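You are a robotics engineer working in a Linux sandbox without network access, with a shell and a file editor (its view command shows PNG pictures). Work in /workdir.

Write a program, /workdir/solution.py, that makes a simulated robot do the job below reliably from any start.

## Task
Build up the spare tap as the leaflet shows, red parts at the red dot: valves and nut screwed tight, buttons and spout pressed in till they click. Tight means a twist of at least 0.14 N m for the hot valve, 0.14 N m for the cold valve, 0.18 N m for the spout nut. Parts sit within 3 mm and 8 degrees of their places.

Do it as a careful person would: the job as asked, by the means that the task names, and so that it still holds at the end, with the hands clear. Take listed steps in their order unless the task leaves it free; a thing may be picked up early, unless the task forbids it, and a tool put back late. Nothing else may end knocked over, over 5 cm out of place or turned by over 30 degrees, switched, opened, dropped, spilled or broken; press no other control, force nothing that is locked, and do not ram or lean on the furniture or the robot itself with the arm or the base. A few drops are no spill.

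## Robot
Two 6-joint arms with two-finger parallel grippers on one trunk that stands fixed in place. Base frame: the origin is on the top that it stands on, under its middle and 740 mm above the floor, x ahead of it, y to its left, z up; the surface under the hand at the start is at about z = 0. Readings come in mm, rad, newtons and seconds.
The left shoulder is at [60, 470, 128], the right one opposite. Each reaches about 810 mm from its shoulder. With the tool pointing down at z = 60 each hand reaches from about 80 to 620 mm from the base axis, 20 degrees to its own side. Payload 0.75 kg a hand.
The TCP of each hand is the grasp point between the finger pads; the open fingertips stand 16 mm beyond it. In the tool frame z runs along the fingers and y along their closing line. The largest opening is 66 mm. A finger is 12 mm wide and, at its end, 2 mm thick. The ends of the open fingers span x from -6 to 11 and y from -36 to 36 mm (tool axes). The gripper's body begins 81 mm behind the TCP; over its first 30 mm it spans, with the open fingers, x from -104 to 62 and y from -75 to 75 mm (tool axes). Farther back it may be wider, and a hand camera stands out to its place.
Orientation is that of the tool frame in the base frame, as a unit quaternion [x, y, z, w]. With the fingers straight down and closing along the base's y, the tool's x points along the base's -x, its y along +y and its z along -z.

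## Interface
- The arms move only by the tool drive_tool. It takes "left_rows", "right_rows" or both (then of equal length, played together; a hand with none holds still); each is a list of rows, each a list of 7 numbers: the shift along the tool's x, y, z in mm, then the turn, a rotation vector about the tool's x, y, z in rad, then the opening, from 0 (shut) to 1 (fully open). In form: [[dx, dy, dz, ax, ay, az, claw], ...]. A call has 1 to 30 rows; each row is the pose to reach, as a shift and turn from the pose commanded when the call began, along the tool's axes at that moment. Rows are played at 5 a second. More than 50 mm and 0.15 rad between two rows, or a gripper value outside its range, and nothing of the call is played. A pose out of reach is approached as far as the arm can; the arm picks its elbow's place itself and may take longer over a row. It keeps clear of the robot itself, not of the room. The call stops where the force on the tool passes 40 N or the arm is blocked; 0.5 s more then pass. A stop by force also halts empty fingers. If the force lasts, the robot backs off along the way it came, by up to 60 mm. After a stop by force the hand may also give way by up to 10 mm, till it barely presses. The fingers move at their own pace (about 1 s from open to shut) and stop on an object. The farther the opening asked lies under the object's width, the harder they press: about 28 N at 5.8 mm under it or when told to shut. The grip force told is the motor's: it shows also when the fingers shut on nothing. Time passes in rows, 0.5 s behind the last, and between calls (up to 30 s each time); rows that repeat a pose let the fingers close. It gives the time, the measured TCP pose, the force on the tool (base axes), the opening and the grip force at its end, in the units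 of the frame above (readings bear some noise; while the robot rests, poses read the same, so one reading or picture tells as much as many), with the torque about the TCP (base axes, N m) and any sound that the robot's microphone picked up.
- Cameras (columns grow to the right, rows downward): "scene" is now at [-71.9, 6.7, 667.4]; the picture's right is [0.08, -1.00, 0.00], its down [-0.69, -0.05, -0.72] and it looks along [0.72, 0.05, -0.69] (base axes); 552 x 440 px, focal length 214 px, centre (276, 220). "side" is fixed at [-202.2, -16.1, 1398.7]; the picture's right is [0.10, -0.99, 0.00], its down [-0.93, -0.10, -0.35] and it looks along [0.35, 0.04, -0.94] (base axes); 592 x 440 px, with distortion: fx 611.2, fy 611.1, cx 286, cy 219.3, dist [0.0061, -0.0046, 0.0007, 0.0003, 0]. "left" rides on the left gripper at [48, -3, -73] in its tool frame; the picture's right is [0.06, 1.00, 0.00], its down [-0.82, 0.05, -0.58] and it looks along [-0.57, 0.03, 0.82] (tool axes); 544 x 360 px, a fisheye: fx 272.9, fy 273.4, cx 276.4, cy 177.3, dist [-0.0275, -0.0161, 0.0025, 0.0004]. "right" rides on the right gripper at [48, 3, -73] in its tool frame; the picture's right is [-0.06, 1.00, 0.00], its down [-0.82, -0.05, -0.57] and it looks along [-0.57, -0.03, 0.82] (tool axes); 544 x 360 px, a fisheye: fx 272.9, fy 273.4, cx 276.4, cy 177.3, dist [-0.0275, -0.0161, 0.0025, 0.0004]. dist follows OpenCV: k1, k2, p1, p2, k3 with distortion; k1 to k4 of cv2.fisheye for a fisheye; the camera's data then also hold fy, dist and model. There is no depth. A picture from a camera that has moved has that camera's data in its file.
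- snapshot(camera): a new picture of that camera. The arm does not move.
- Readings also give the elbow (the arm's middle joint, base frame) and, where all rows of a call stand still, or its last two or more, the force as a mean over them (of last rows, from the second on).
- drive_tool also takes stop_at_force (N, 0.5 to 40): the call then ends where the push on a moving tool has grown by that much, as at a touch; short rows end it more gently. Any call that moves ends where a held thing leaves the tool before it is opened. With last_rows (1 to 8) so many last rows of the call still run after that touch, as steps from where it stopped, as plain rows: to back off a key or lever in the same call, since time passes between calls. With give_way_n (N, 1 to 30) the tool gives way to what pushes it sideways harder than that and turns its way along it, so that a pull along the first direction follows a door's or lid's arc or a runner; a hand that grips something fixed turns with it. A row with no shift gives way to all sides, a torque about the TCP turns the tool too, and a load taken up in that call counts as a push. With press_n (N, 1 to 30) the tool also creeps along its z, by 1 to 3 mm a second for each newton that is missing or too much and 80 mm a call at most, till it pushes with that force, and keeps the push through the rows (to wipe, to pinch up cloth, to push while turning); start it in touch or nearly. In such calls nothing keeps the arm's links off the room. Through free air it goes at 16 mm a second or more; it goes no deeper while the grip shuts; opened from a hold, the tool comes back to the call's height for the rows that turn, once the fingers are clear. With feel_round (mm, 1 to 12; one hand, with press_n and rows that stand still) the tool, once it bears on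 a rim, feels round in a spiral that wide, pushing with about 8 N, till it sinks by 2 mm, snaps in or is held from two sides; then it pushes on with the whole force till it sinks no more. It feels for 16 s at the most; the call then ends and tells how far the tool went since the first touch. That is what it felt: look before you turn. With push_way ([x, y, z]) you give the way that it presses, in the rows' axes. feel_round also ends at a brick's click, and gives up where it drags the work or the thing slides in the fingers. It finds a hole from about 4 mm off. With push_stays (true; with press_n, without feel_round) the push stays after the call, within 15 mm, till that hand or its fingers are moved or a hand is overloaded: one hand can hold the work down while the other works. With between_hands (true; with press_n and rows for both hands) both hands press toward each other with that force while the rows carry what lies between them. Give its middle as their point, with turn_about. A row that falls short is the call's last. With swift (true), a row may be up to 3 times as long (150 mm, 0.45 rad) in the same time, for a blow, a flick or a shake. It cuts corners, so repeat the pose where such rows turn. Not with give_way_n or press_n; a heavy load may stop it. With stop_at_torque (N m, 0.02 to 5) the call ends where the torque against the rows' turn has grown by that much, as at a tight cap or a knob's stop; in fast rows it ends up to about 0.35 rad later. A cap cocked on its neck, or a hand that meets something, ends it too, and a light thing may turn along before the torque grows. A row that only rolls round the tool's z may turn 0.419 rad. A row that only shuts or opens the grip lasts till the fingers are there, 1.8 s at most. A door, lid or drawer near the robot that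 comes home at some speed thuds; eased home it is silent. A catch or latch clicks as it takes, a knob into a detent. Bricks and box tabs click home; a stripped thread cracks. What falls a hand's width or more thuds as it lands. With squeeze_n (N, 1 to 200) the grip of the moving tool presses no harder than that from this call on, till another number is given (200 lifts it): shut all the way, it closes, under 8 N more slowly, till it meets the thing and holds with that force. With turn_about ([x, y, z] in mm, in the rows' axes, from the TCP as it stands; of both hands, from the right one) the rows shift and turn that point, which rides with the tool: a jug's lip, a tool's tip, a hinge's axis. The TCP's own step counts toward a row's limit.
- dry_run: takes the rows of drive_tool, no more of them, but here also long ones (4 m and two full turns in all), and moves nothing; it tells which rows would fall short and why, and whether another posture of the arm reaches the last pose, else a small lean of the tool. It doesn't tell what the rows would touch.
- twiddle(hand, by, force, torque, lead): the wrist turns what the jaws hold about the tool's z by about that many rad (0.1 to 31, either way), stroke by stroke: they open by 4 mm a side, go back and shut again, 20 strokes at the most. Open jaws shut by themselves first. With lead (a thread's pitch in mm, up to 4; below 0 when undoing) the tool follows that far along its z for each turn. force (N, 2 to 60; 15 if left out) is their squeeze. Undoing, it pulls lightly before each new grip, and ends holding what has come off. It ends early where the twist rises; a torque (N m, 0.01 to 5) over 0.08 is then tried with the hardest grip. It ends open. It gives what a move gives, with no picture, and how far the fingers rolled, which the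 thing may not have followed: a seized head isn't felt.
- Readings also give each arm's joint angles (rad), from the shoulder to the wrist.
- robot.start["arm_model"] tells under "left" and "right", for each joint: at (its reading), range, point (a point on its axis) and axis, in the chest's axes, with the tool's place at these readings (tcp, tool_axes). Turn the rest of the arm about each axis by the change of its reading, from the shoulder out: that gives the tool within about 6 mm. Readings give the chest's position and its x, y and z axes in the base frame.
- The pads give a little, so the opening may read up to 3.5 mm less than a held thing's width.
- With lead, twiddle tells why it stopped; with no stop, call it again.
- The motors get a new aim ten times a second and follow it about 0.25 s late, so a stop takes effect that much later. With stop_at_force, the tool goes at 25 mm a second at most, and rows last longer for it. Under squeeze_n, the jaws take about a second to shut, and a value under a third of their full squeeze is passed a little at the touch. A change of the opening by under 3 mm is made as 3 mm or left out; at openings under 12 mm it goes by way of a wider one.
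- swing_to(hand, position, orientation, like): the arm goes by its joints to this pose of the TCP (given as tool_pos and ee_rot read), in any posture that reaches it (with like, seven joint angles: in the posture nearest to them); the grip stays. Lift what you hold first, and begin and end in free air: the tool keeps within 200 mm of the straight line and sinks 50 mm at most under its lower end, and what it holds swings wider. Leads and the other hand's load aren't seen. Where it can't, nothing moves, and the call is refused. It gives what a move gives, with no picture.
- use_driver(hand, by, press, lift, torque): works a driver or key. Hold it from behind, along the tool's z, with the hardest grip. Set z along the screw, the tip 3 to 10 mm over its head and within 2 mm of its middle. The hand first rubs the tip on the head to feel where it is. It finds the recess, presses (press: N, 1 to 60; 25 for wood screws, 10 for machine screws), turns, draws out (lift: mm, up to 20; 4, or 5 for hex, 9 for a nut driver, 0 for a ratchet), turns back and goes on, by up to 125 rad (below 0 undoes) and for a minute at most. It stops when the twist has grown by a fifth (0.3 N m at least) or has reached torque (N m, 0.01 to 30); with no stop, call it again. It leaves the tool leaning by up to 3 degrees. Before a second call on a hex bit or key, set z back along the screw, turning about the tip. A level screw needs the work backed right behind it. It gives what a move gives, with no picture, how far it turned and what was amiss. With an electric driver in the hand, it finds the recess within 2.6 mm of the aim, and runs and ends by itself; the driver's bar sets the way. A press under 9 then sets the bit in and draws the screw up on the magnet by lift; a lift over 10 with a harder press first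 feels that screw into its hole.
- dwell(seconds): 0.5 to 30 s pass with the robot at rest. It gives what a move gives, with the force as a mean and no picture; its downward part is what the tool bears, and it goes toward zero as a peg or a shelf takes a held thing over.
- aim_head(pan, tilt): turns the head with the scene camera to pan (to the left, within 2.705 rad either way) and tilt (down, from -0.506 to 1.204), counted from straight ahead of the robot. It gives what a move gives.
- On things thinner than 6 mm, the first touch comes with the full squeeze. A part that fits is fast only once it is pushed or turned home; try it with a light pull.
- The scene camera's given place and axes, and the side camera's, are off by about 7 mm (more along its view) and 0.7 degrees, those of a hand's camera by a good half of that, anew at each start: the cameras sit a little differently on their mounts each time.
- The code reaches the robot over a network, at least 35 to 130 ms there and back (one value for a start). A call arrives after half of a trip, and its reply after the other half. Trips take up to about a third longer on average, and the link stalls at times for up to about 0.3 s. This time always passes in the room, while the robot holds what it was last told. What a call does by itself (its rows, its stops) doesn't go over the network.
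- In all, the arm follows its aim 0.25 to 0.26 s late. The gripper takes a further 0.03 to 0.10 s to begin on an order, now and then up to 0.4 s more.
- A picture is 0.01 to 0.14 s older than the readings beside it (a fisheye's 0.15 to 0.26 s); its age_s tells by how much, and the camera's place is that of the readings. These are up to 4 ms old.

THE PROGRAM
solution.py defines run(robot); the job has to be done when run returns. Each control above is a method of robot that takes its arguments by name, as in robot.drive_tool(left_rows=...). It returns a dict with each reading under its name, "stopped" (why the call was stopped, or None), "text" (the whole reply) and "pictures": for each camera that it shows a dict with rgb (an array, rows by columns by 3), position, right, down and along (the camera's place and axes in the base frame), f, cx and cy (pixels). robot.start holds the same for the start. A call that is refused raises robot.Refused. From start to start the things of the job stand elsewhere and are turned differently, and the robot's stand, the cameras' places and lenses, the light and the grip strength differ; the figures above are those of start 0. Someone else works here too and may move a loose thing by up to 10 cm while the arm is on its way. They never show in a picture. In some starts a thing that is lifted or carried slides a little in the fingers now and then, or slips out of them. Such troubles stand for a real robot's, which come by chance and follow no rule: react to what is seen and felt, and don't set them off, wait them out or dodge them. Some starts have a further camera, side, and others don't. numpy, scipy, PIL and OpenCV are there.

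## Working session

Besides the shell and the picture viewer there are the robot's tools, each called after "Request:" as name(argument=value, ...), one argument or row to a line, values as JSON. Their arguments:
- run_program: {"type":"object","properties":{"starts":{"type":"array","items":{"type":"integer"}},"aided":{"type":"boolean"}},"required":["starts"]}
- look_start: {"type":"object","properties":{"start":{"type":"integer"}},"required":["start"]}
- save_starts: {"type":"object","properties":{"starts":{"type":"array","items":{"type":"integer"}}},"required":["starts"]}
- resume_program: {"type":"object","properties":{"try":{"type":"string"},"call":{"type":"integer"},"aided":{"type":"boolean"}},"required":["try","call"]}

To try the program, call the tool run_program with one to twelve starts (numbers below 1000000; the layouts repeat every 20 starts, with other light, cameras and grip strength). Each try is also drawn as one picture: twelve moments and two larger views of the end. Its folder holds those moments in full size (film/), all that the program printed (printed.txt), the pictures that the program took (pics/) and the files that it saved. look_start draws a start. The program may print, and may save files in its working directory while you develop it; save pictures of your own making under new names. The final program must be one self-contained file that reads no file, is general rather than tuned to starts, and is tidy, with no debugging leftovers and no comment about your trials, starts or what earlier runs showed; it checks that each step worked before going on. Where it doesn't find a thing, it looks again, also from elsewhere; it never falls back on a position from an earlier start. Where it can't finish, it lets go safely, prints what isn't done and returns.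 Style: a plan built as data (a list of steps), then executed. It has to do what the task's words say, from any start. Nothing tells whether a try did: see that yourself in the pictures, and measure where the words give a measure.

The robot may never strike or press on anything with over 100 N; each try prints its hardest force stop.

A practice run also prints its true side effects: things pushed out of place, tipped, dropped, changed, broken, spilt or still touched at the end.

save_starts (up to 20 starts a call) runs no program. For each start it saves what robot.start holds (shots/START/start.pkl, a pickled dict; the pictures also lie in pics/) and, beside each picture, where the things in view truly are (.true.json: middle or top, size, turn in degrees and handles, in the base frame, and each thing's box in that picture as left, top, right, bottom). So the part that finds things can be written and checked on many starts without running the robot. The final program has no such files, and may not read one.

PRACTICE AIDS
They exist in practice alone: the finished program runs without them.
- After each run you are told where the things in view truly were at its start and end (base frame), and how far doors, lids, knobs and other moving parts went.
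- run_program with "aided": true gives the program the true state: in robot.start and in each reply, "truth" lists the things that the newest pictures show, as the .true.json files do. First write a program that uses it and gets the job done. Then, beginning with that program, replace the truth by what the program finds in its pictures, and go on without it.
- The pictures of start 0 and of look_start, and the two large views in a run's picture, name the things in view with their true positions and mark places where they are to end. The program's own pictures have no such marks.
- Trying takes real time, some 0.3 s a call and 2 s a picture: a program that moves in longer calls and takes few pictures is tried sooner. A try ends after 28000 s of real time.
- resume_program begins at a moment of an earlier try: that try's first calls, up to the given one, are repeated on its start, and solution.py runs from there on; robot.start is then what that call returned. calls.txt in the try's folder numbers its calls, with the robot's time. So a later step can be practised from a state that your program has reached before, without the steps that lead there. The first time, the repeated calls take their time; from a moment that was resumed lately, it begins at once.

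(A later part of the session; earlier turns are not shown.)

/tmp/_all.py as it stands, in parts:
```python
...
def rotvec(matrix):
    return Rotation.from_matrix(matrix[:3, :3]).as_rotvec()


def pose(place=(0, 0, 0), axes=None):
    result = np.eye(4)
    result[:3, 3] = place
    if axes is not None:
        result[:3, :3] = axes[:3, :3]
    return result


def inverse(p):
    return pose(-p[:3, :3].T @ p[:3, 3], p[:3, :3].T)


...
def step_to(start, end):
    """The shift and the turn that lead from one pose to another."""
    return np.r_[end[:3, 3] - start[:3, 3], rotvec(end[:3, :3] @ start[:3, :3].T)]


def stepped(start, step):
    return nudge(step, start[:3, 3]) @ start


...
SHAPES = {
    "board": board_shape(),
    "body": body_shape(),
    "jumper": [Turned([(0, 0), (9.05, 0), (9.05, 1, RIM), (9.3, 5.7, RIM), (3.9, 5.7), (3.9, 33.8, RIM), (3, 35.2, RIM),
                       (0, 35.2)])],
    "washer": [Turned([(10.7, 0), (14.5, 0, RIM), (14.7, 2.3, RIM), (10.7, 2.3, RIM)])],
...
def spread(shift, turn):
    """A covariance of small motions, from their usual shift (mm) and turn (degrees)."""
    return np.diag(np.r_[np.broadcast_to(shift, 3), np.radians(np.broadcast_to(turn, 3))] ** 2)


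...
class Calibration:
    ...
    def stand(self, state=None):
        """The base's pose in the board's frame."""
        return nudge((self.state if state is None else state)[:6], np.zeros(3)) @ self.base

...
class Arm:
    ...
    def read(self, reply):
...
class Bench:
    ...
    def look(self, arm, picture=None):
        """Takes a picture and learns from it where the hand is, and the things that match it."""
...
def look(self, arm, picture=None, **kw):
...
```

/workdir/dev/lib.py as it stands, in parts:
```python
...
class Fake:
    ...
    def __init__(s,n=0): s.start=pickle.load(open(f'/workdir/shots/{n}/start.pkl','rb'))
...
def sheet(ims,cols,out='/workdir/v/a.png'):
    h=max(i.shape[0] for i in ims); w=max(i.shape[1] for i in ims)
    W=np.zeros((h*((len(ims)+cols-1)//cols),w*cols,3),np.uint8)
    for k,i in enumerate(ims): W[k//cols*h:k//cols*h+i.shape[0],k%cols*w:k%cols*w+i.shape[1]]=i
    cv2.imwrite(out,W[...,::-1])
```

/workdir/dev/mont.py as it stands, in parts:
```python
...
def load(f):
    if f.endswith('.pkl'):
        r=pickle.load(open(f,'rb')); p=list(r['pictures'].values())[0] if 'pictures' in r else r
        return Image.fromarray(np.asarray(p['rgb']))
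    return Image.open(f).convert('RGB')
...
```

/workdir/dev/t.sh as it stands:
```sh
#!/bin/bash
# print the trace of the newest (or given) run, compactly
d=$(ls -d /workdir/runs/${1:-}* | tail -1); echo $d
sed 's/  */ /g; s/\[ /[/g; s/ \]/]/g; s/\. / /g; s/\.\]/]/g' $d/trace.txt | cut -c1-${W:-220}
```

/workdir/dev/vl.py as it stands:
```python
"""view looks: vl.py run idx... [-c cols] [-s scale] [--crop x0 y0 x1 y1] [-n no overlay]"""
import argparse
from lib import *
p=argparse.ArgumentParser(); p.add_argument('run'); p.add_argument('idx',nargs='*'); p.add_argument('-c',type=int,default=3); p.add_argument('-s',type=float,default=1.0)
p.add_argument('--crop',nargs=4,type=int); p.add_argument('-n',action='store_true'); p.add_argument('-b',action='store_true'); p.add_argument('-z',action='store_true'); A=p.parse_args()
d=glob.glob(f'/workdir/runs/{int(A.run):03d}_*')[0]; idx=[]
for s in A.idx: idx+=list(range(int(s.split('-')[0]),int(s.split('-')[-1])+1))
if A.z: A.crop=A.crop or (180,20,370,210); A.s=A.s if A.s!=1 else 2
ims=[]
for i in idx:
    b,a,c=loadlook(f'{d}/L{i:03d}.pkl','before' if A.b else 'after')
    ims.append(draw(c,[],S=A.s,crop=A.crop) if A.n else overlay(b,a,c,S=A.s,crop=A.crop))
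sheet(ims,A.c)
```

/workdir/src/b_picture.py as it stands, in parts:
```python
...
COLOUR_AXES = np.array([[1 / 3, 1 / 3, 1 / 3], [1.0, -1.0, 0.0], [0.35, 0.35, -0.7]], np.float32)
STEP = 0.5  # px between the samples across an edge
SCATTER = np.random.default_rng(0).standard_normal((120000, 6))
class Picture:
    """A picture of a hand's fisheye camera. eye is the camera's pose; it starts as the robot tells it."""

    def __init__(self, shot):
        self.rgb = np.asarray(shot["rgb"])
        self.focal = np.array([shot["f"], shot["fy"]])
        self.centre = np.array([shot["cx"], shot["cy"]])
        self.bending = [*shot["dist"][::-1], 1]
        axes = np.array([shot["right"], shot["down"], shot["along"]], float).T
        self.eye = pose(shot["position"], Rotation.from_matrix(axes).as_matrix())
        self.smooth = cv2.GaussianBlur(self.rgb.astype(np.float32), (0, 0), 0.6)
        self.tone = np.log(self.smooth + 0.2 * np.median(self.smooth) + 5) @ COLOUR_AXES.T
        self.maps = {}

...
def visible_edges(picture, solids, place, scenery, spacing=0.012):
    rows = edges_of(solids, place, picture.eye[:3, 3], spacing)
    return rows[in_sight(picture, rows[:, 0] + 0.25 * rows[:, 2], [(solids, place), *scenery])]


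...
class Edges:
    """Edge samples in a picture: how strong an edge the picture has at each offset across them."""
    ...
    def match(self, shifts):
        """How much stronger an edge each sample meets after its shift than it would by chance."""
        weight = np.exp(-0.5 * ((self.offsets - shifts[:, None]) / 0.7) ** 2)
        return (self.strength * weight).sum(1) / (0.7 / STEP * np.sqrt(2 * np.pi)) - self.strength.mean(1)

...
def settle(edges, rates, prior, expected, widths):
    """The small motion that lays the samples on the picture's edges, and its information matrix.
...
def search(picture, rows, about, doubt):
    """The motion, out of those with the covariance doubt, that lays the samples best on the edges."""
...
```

Request:
resume_program(
  try="045_start0",
  call=586,
  aided=true,
)

```text
start 0: the program ran to its end; ended at 944 s after 65 calls; force stops 0; side effects: none; picture: runs/048_start0/film.png
truly, at the start (base frame, mm): valve jumper middle [223.0, 140.0, 42.0], turned -90.0 degrees; fibre washer middle [223.0, 80.0, 35.0], turned -90.0 degrees; valve shroud middle [368.0, 145.0, 41.0], turned -90.0 degrees; cross head middle [338.0, 240.0, 33.0], turned -110.0 degrees; valve jumper middle [223.0, -180.0, 42.0], turned -90.0 degrees; fibre washer middle [223.0, -120.0, 35.0], turned -90.0 degrees; valve shroud middle [368.0, -185.0, 41.0], turned -90.0 degrees; cross head middle [338.0, -280.0, 33.0], turned -70.0 degrees; spout seal middle [223.0, 15.0, 36.0], turned -90.0 degrees; hot valve middle [298.0, 155.0, 60.0], turned -90.0 degrees; index button middle [253.0, 225.0, 30.0], turned -90.0 degrees; cold valve middle [298.0, -195.0, 60.0], turned -90.0 degrees; index button middle [253.0, -265.0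, 30.0], turned -90.0 degrees; spout nut middle [223.0, -55.0, 33.0], turned -90.0 degrees; swan neck spout middle [425.0, -205.0, 117.0], turned 180.0 degrees; mixer body middle [350.0, -20.0, 56.0], turned -90.0 degrees
truly, at the end (base frame, mm): valve shroud middle [323.0, 53.0, 99.0], turned -136.0 degrees; cross head middle [324.0, 54.0, 125.0], turned -88.0 degrees; valve shroud middle [322.0, -96.0, 99.0], turned 126.0 degrees; cross head middle [322.0, -96.0, 125.0], turned -3.0 degrees; index button middle [323.0, 54.0, 141.0], turned -138.0 degrees; index button middle [323.0, -96.0, 141.0], turned -91.0 degrees; spout nut middle [323.0, -21.0, 84.0], turned -142.0 degrees; swan neck spout middle [267.0, -20.0, 153.0], turned -91.0 degrees; mixer body middle [349.0, -21.0, 56.0], turned -90.0 degrees; mixer board middle [313.0, -20.0, 30.0], turned -90.0 degrees; mixer leaflet middle [576.0, 242.0, 133.0], turned -90.0 degrees
done 651 165
wall 209 cpu 7
```

```bash
cd /workdir && dev/t.sh | cut -c1-170 | sed -n '14,80p'
```

```text
 peck c600 step[-0.7 1.5 -9.9] -> [10.1 -1 62.1] F[3.3 4.1 0.9]
 peck c601 step[0.1 -0.5 -5.7] -> [10 -2.3 55.4] F[2.8 3.2 -0.1]
 peck c602 step[0.1 1 -9.1] -> [9.9 -1.8 49] F[3.4 3.3 -0.1]
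 peck c603 step[0.2 0.6 -10.1] -> [9.9 -1.1 39.7] F[2.4 2.9 -0.1]
 L157 r c604 m0.26 corr[0 0.2 -0] F[2.4 2.9 -0.1] cpu0.3 | spout m0.25/195 at[9.9 -0.3 39.6] tilt[0.2 -0.9] yaw-75 hand[34 -1 97.9] true[-5 54 133] -165.0 0
 travel r c607 to[-150.1 -1.6 190.1] yaw-1 miss[1.2 0.2 0.4] elbow1.28
 L158 r c608 m0.20 corr[1.5 -0.8 0.4] F[-0.3 -0.3 -0.8] cpu0.3 | spout m0.19/130 at[10.3 -1.8 37.1] tilt[-0.9 2.5] yaw-77 true[-5 57 128] -166.0 2
 travel r c609 to[-36.9 -7.6 146.9] yaw15 miss[1 -0.9 1.4] elbow1.56
 L159 r c610 m0.22 corr[0.8 -0.4 0.1] F[0.3 4.1 0] cpu0.3 | spout m0.25/185 at[10.1 -0.5 36.8] tilt[-0.8 2] yaw-74 true[-5 57 128] -166.0 2
 L160 r c612 m0.20 corr[0.2 -0.5 -0] F[-1.4 -3.2 -1.2] cpu0.3 | spout m0.22/212 at[9.7 -0.6 36.5] tilt[-0.9 1.9] yaw-75 true[-5 57 128] -166.0 2
 trim True c614 miss[0.4 -0.1 0.2]
 jaws 0 -> 16.0 grip 28.6
 travel r c619 to[-150.3 -1 190] yaw-1 miss[1.2 -1.7 1.8] elbow1.28
 L161 r c620 m0.20 corr[1 -1 0.5] F[0.3 4.9 0.8] cpu0.3 | spout m0.18/94 at[10.6 -0.7 36.5] tilt[-2.7 0.5] yaw-1 true[-49 1 128] -92.0 2
 travel r c621 to[-10.3 -49.4 195.9] yaw-23 miss[1.1 -0.3 -0.6] elbow2.24
 L162 r c622 m0.25 corr[-0.4 0.8 0.2] F[0.4 1.3 1.2] cpu0.3 | spout m0.29/215 at[10.7 -1.3 36.7] tilt[-2.5 0.3] yaw-1 true[-49 1 128] -92.0 2
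 L163 r c624 m0.22 corr[0.2 0.9 0.1] F[-1 -2.3 0.2] cpu0.3 | spout m0.23/268 at[10.4 -1.1 36.6] tilt[-2.4 0.1] yaw-1 true[-49 1 128] -92.0 2
 trim True c631 miss[-0.1 -0.2 -0.3]
 jaws 0 -> 17.3 grip 27.8
 bear 4 F[-0.6 -2.2 3.1] T[-0.9 -0.4 -0.4] at[9.2 -1.9 196] w17.3
 bear 6 F[-1.4 -1.5 6.3] T[0.9 -1.2 0.2] at[8.7 -1.3 196] w17.3
 bear 7 F[-0.9 -0.7 4.5] T[0.6 -1.4 0.6] at[8.9 -1.3 196.1] w17.3
 bear 8 F[0.1 -0.5 8.7] T[0.1 -0.5 0.5] at[8.3 -1 195.9] w17.3
 bear 10 F[-0.8 -0.5 11.7] T[1.9 -1.9 0.2] at[7.4 -0.9 195.7] w17.3
 bear 12 F[0.4 -0.7 8.3] T[0.1 -1.4 0.5] at[7.8 -0.2 196.1] w17.3
 bear 13 F[0.1 0.4 13.8] T[1 -1.3 0.4] at[7.3 -0.1 195.9] w17.3
 bear 14 F[0.6 -0.1 13.6] T[0.7 -0.9 0.6] at[7.5 -0.1 196] w17.3
 bear 16 F[-0.5 0 17.7] T[0.7 -1.5 0.1] at[8.1 0.2 195.7] w17.0
 [643 drive_tool] heard: snap
 bear 18 F[0.4 2.6 16.6] T[1.4 -1.1 -2.1] at[9.2 -1 194.8] w17.0
 bear 9 F[0.2 -1.6 7.8] T[-0.7 -1 -0.1] at[9.3 -0.9 194.9] w17.0
 bear 2 F[1.2 2.6 3.8] T[-0.4 -1.2 -1.8] at[9.2 -1 194.8] w17.0
 bear 0 F[0 0.7 0.7] T[-0.8 -1 0.2] at[9.2 -1 194.9] w17.0
 travel r c649 to[-150.4 -1 190] yaw-1 miss[3 -1.5 3.6] elbow1.28
 L164 r c650 m0.21 corr[0.8 0.4 0.5] F[0.2 5.2 0.6] cpu0.3 | spout m0.22/92 at[10.8 -0.7 35.1] tilt[-2.7 0.1] yaw-1 true[-46 0 129] -91.0 0
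checkpoint 99 after call 650
 travel r c651 to[-111.9 -317.6 206.6] yaw40 miss[3.7 -0.6 -2.7] elbow2.09
```

```bash
cd /workdir/dev && export OMP_NUM_THREADS=1 OPENBLAS_NUM_THREADS=1 && cat > q2.py <<'E'
from lib import *
ims=[]
for n in (1,4,8,10,13,19):
    s=Fake(n).start; ims.append(cv2.resize(np.asarray(s['pictures']['scene']['rgb'])[90:370,80:480],None,fx=1.25,fy=1.25))
sheet(ims,3); s=Fake(1).start['pictures']['scene']; print({k:v for k,v in s.items() if k!='rgb'})
E
python3 q2.py; python3 vl.py 41 0 1 2 3 -c 2 -s 1.3 -n; cp ../v/a.png ../v/b.png; python3 q2.py >/dev/null; head -12 ../runs/041*/trace.txt | cut -c1-150
```

```text
{'position': array([-78.4,   4. , 657. ]), 'right': array([ 0., -1.,  0.]), 'down': array([-0.8, -0. , -0.6]), 'along': array([ 0.6,  0. , -0.8]), 'f': 234.3, 'cx': 276.0, 'cy': 220.0, 'age_s': 0.044}
  L0 l c1 m0.23 corr[-0.4 -5.8  0.1] F[ 0.4 -0.4 -0.4] cpu0.6
  L1 r c2 m0.25 corr[ 5.3 -1.5 -1.1] F[ 0.3 -0.5  0.2] cpu0.6
    travel r c3 to[-110. -140.  170.] yaw30 miss[0.2 1.1 0.4] elbow1.77
  L2 r c4 m0.25 corr[-0.1 -1.2 -2. ] F[1.1 3.1 0.9] cpu0.2
    travel r c5 to[-113.5 -318.3  207.9] yaw40 miss[ 0.7  1.2 -2.2] elbow2.08
    travel l c6 to[-110.  140.  170.] yaw-30 miss[ 0.2 -0.9  1.9] elbow1.61
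  L3 l c7 m0.21 corr[-0.4 -2.4 -0.3] F[ 0.7 -2.   0.6] cpu0.2
checkpoint 0 after call 7
STEP 0 jumper into the hot port
    travel l c8 to[-88.7 157.9  71.8] yaw-60 miss[-0.4 -1.   0.1] elbow1.87
  L4 l c9 m0.23 corr[-1.5  0.2  0. ] F[-0.5 -0.5  1.3] cpu0.2 | jumper m0.27/86 at[-89.8 160.1   0. ] tilt[ 0. -0.] yaw-0 true[-90.  160.    0.4] -90.
  L5 l c11 m0.25 corr[0.  0.1 0.1] F[-0.8 -0.5  1.4] cpu0.2 | jumper m0.31/111 at[-89.9 160.    0. ] tilt[ 0.  -0.1] yaw-0 true[-90.  160.    0.4] -90
```

View /workdir/v/a.png

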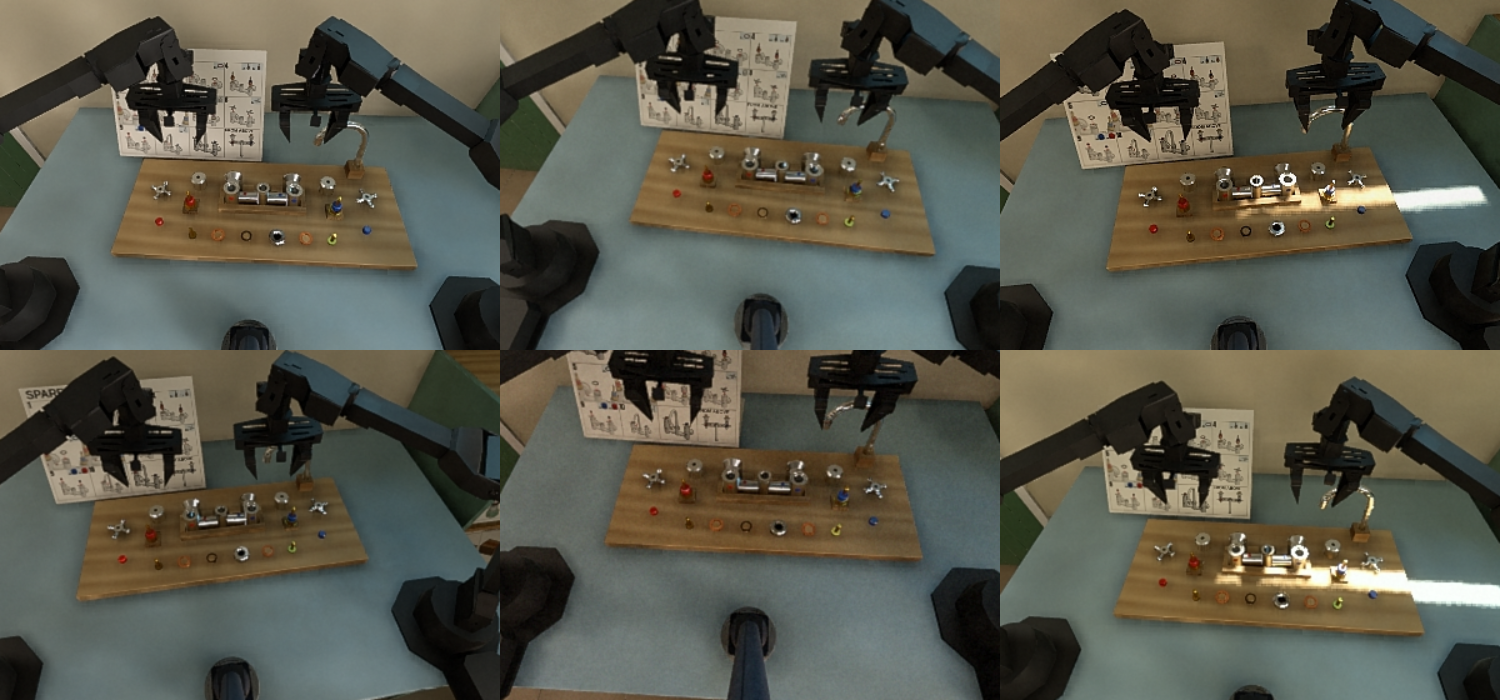

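View /workdir/v/b.png

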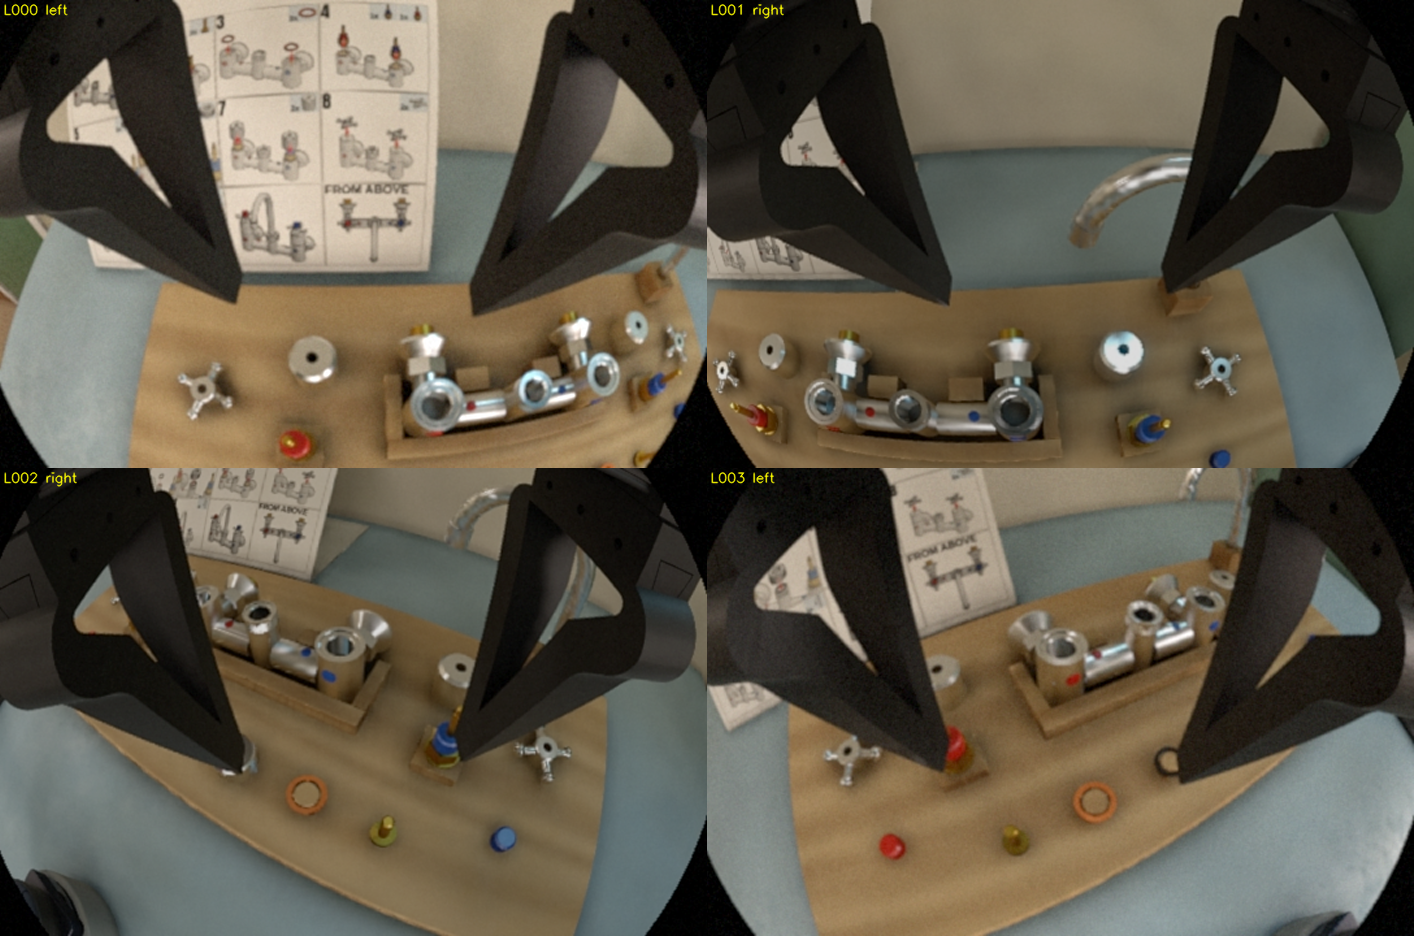

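```bash
cd /workdir && python3 - <<'E'
p='src/b_picture.py'; s=open(p).read()
s=s.replace('''    """A picture of a hand's fisheye camera. eye is the camera's pose; it starts as the robot tells it."""
''','''    """A camera's picture. eye is the camera's pose; it starts as the robot tells it."""
''')
s=s.replace('''np.array([shot["f"], shot["fy"]])''','''np.array([shot["f"], shot.get("fy", shot["f"])])''')
s=s.replace('''[*shot["dist"][::-1], 1]''','''[*shot.get("dist", PINHOLE)[::-1], 1]''')
s=s.replace('''STEP = 0.5  # px''','''PINHOLE = [1 / 3, 2 / 15, 17 / 315, 62 / 2835]  # the fisheye terms of a lens that bends nothing
STEP = 0.5  # px''')
s+='''

def locate(picture, solids, place, doubt, scenery=()):
    """The place near a given one where the picture shows the solids, and how well and with how many samples."""
    start, rows = place, visible_edges(picture, solids, place, scenery)
    if len(rows) >= 8:
        place = stepped(place, search(picture, rows, place[:3, 3], doubt))
        rows = visible_edges(picture, solids, place, scenery)
    if len(rows) < 8:
        return start, 0.0, 0
    edges = Edges(picture, rows, 7)
    rates = edges.rates(place[:3, 3])
    step, _ = settle(edges, rates, np.linalg.inv(doubt), step_to(place, start), (2, 1.3, 0.9))
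    return stepped(place, step), edges.match(rates @ step).mean(), len(rows)
'''
open(p,'w').write(s)
E
cd dev && export OMP_NUM_THREADS=1 OPENBLAS_NUM_THREADS=1 && cat > s0.py <<'E'
from lib import *
import json
for n in range(20):
    r=Fake(n); tr=json.load(open(f'/workdir/shots/{n}/pics/000_scene.true.json'))['things']; body=[t for t in tr if t['name']=='mixer body'][0]; o=np.array([body['centre'][0]-37,body['centre'][1],24.])
    t0=time.time(); c=Picture(r.start['pictures']['scene'])
    P,m,k=locate(c,SHAPES['board'][:1],pose([320,0,24]),spread([60,70,5],[0.5,0.5,8]))
    P2,m2,k=locate(c,SHAPES['board'][:1],P,spread([8,8,5],[0.5,0.5,2]))
    _,m3,_=locate(c,SHAPES['board'][:1],pose([0,150,0])@P,spread([8,8,5],[0.5,0.5,2]))
    b=Bench(r); b.calibration.__init__(inverse(P2),spread([8,8,6],[0.6,0.6,1])); out=[]
    for side,a in b.arms.items():
        s=b.look(a,Picture(r.start['pictures'][side])); out.append(f'{s.match:.2f} body {b.body.match:.2f}')
    print(n,P[:3,3]-o,f'{m:.2f}',P2[:3,3]-o,np.degrees(rotvec(P2)),f'{m2:.2f} off {m3:.2f}',k,out,inverse(b.calibration.stand())[:3,3]-o,b.body.place[:3,3],f'{time.time()-t0:.1f}s')
E
python3 s0.py
```

```text
0 [-2.9  0.3  0.8] 0.34 [-3.2  0.2  1.2] [ 0.   0.1 -0.4] 0.34 off 0.18 94 ['0.20 body 0.16', '0.23 body 0.16'] [-3.6 -1.9 -2.3] [10.1 -0.1  0. ] 2.5s
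1 [-6.9  1.  -0.2] 0.33 [-7.   0.7 -0.3] [ 0.1 -0.2  0.7] 0.33 off 0.17 94 ['0.22 body 0.16', '0.24 body 0.19'] [-2.1 -0.6 -3.3] [10.1  0.1  0. ] 2.4s
2 [ 9.2 12.5 -0.2] 0.34 [ 9.4 12.3 -0.4] [ 0.2 -0.1  0.7] 0.33 off 0.21 94 ['0.23 body 0.18', '0.22 body 0.17'] [10.3  2.8 -0.7] [ 9.9 -0.1  0. ] 2.6s
3 [-2.5 -4.9  2.2] 0.32 [-3.4 -5.3  2.9] [ 0.3 -0.5  0.3] 0.33 off 0.20 98 ['0.26 body 0.19', '0.25 body 0.19'] [-1.3 -4.3  6.6] [10.3  0.1  0. ] 2.4s
4 [-5.7 -7.7  5.9] 0.32 [-7.2 -7.5  8. ] [ 0.  -0.5  1.1] 0.33 off 0.17 95 ['0.18 body 0.13', '0.23 body 0.17'] [-2.2 -4.8  9.2] [10.2  0.5 -0. ] 2.5s
5 [-3.2  8.  -3.4] 0.35 [-2.9  7.8 -4.4] [ 0.1 -0.3  0.1] 0.36 off 0.21 98 ['0.20 body 0.14', '0.23 body 0.16'] [ 0.   1.6 -0.2] [10.1  0.1  0. ] 2.3s
6 [-4.3 -8.4 -5.1] 0.32 [-3.  -8.6 -7. ] [ 0.1 -0.2  0.7] 0.33 off 0.19 93 ['0.22 body 0.16', '0.18 body 0.14'] [-0.2 -1.2 -2.7] [10.2 -0.   0. ] 2.5s
7 [ 3.6 -5.4  6.9] 0.33 [ 2.6 -5.3  8.7] [-0.  -0.1 -0.8] 0.33 off 0.20 95 ['0.21 body 0.16', '0.20 body 0.14'] [-4.3 -4.7  0.8] [10.1 -0.1  0. ] 2.3s
8 [ 8.5 -5.   2.4] 0.33 [ 8.1 -4.9  3.1] [-0.  -0.3  0.3] 0.33 off 0.18 94 ['0.22 body 0.17', '0.20 body 0.14'] [ 1.1 -2.9  3.2] [9.8 0.  0. ] 2.1s
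9 [-17.5   4.6   8.1] 0.27 [-20.3   4.4  10.9] [ 0.3 -0.8 -0.4] 0.33 off 0.19 97 ['0.23 body 0.17', '0.22 body 0.15'] [-9.7  0.3  3.4] [10.1  0.1  0. ] 2.4s
10 [-5.3  3.2 -7.9] 0.29 [ -3.7   3.2 -10.8] [ 0.2 -0.7  0.2] 0.32 off 0.22 90 ['0.16 body 0.13', '0.21 body 0.17'] [-5.   2.1 -8.5] [10.6  0.1  0. ] 2.4s
11 [ 1.2  6.5 -3.8] 0.31 [ 2.   6.1 -5.4] [ 0.  -0.5  0.1] 0.34 off 0.20 88 ['0.20 body 0.14', '0.21 body 0.16'] [ 2.2  4.  -0.3] [10.  0.  0.] 2.4s
12 [ 3.2 -0.6 11.1] 0.31 [ 0.7 -1.  14.4] [ 0.2 -0.6 -0.5] 0.31 off 0.20 100 ['0.21 body 0.15', '0.25 body 0.20'] [ 2.3 -3.5  6.1] [10.   0.1  0. ] 2.5s
13 [-4.5 -0.6  6.9] 0.30 [-5.8 -0.6  9.1] [ 0.  -0.1 -0.5] 0.31 off 0.16 96 ['0.23 body 0.17', '0.21 body 0.16'] [-2.2 -3.1 -0.1] [10.2  0.   0. ] 2.4s
14 [-6.5 15.   1. ] 0.30 [-7.  14.8  1.2] [ 0.3 -0.5  1.1] 0.30 off 0.18 91 ['0.18 body 0.12', '0.21 body 0.16'] [-0.8  5.7 -1.5] [10.1 -0.1  0. ] 2.4s
15 [ 8.2 -1.6 -5. ] 0.32 [ 9.4 -1.9 -7. ] [ 0.1 -0.4  0.1] 0.33 off 0.21 94 ['0.20 body 0.14', '0.21 body 0.15'] [ 7.7  1.4 -3.5] [9.9 0.1 0. ] 2.6s
16 [-0.1  9.5  1.5] 0.30 [-0.5  9.4  2. ] [0.1 0.  0.8] 0.30 off 0.15 94 ['0.21 body 0.15', '0.21 body 0.16'] [ 6.6  3.8 -2.2] [10. -0.  0.] 2.5s
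17 [-5.1 11.5 -1.9] 0.32 [-4.8 11.3 -2.7] [ 0.2 -0.7  0.1] 0.34 off 0.21 94 ['0.22 body 0.16', '0.20 body 0.14'] [5.3 2.7 0.5] [10.2 -0.1  0. ] 2.5s
18 [0.4 4.6 1.5] 0.33 [0.1 4.6 2. ] [ 0.1 -0.2  0.6] 0.32 off 0.17 94 ['0.20 body 0.14', '0.20 body 0.13'] [4.3 3.  0.1] [10.2  0.   0. ] 2.4s
19 [-0.2  5.8  0.8] 0.30 [-0.6  5.6  1. ] [ 0.2 -0.5  1.6] 0.31 off 0.18 94 ['0.19 body 0.14', '0.23 body 0.18'] [2.8 2.  4.4] [9.9 0.1 0. ] 2.7s
```

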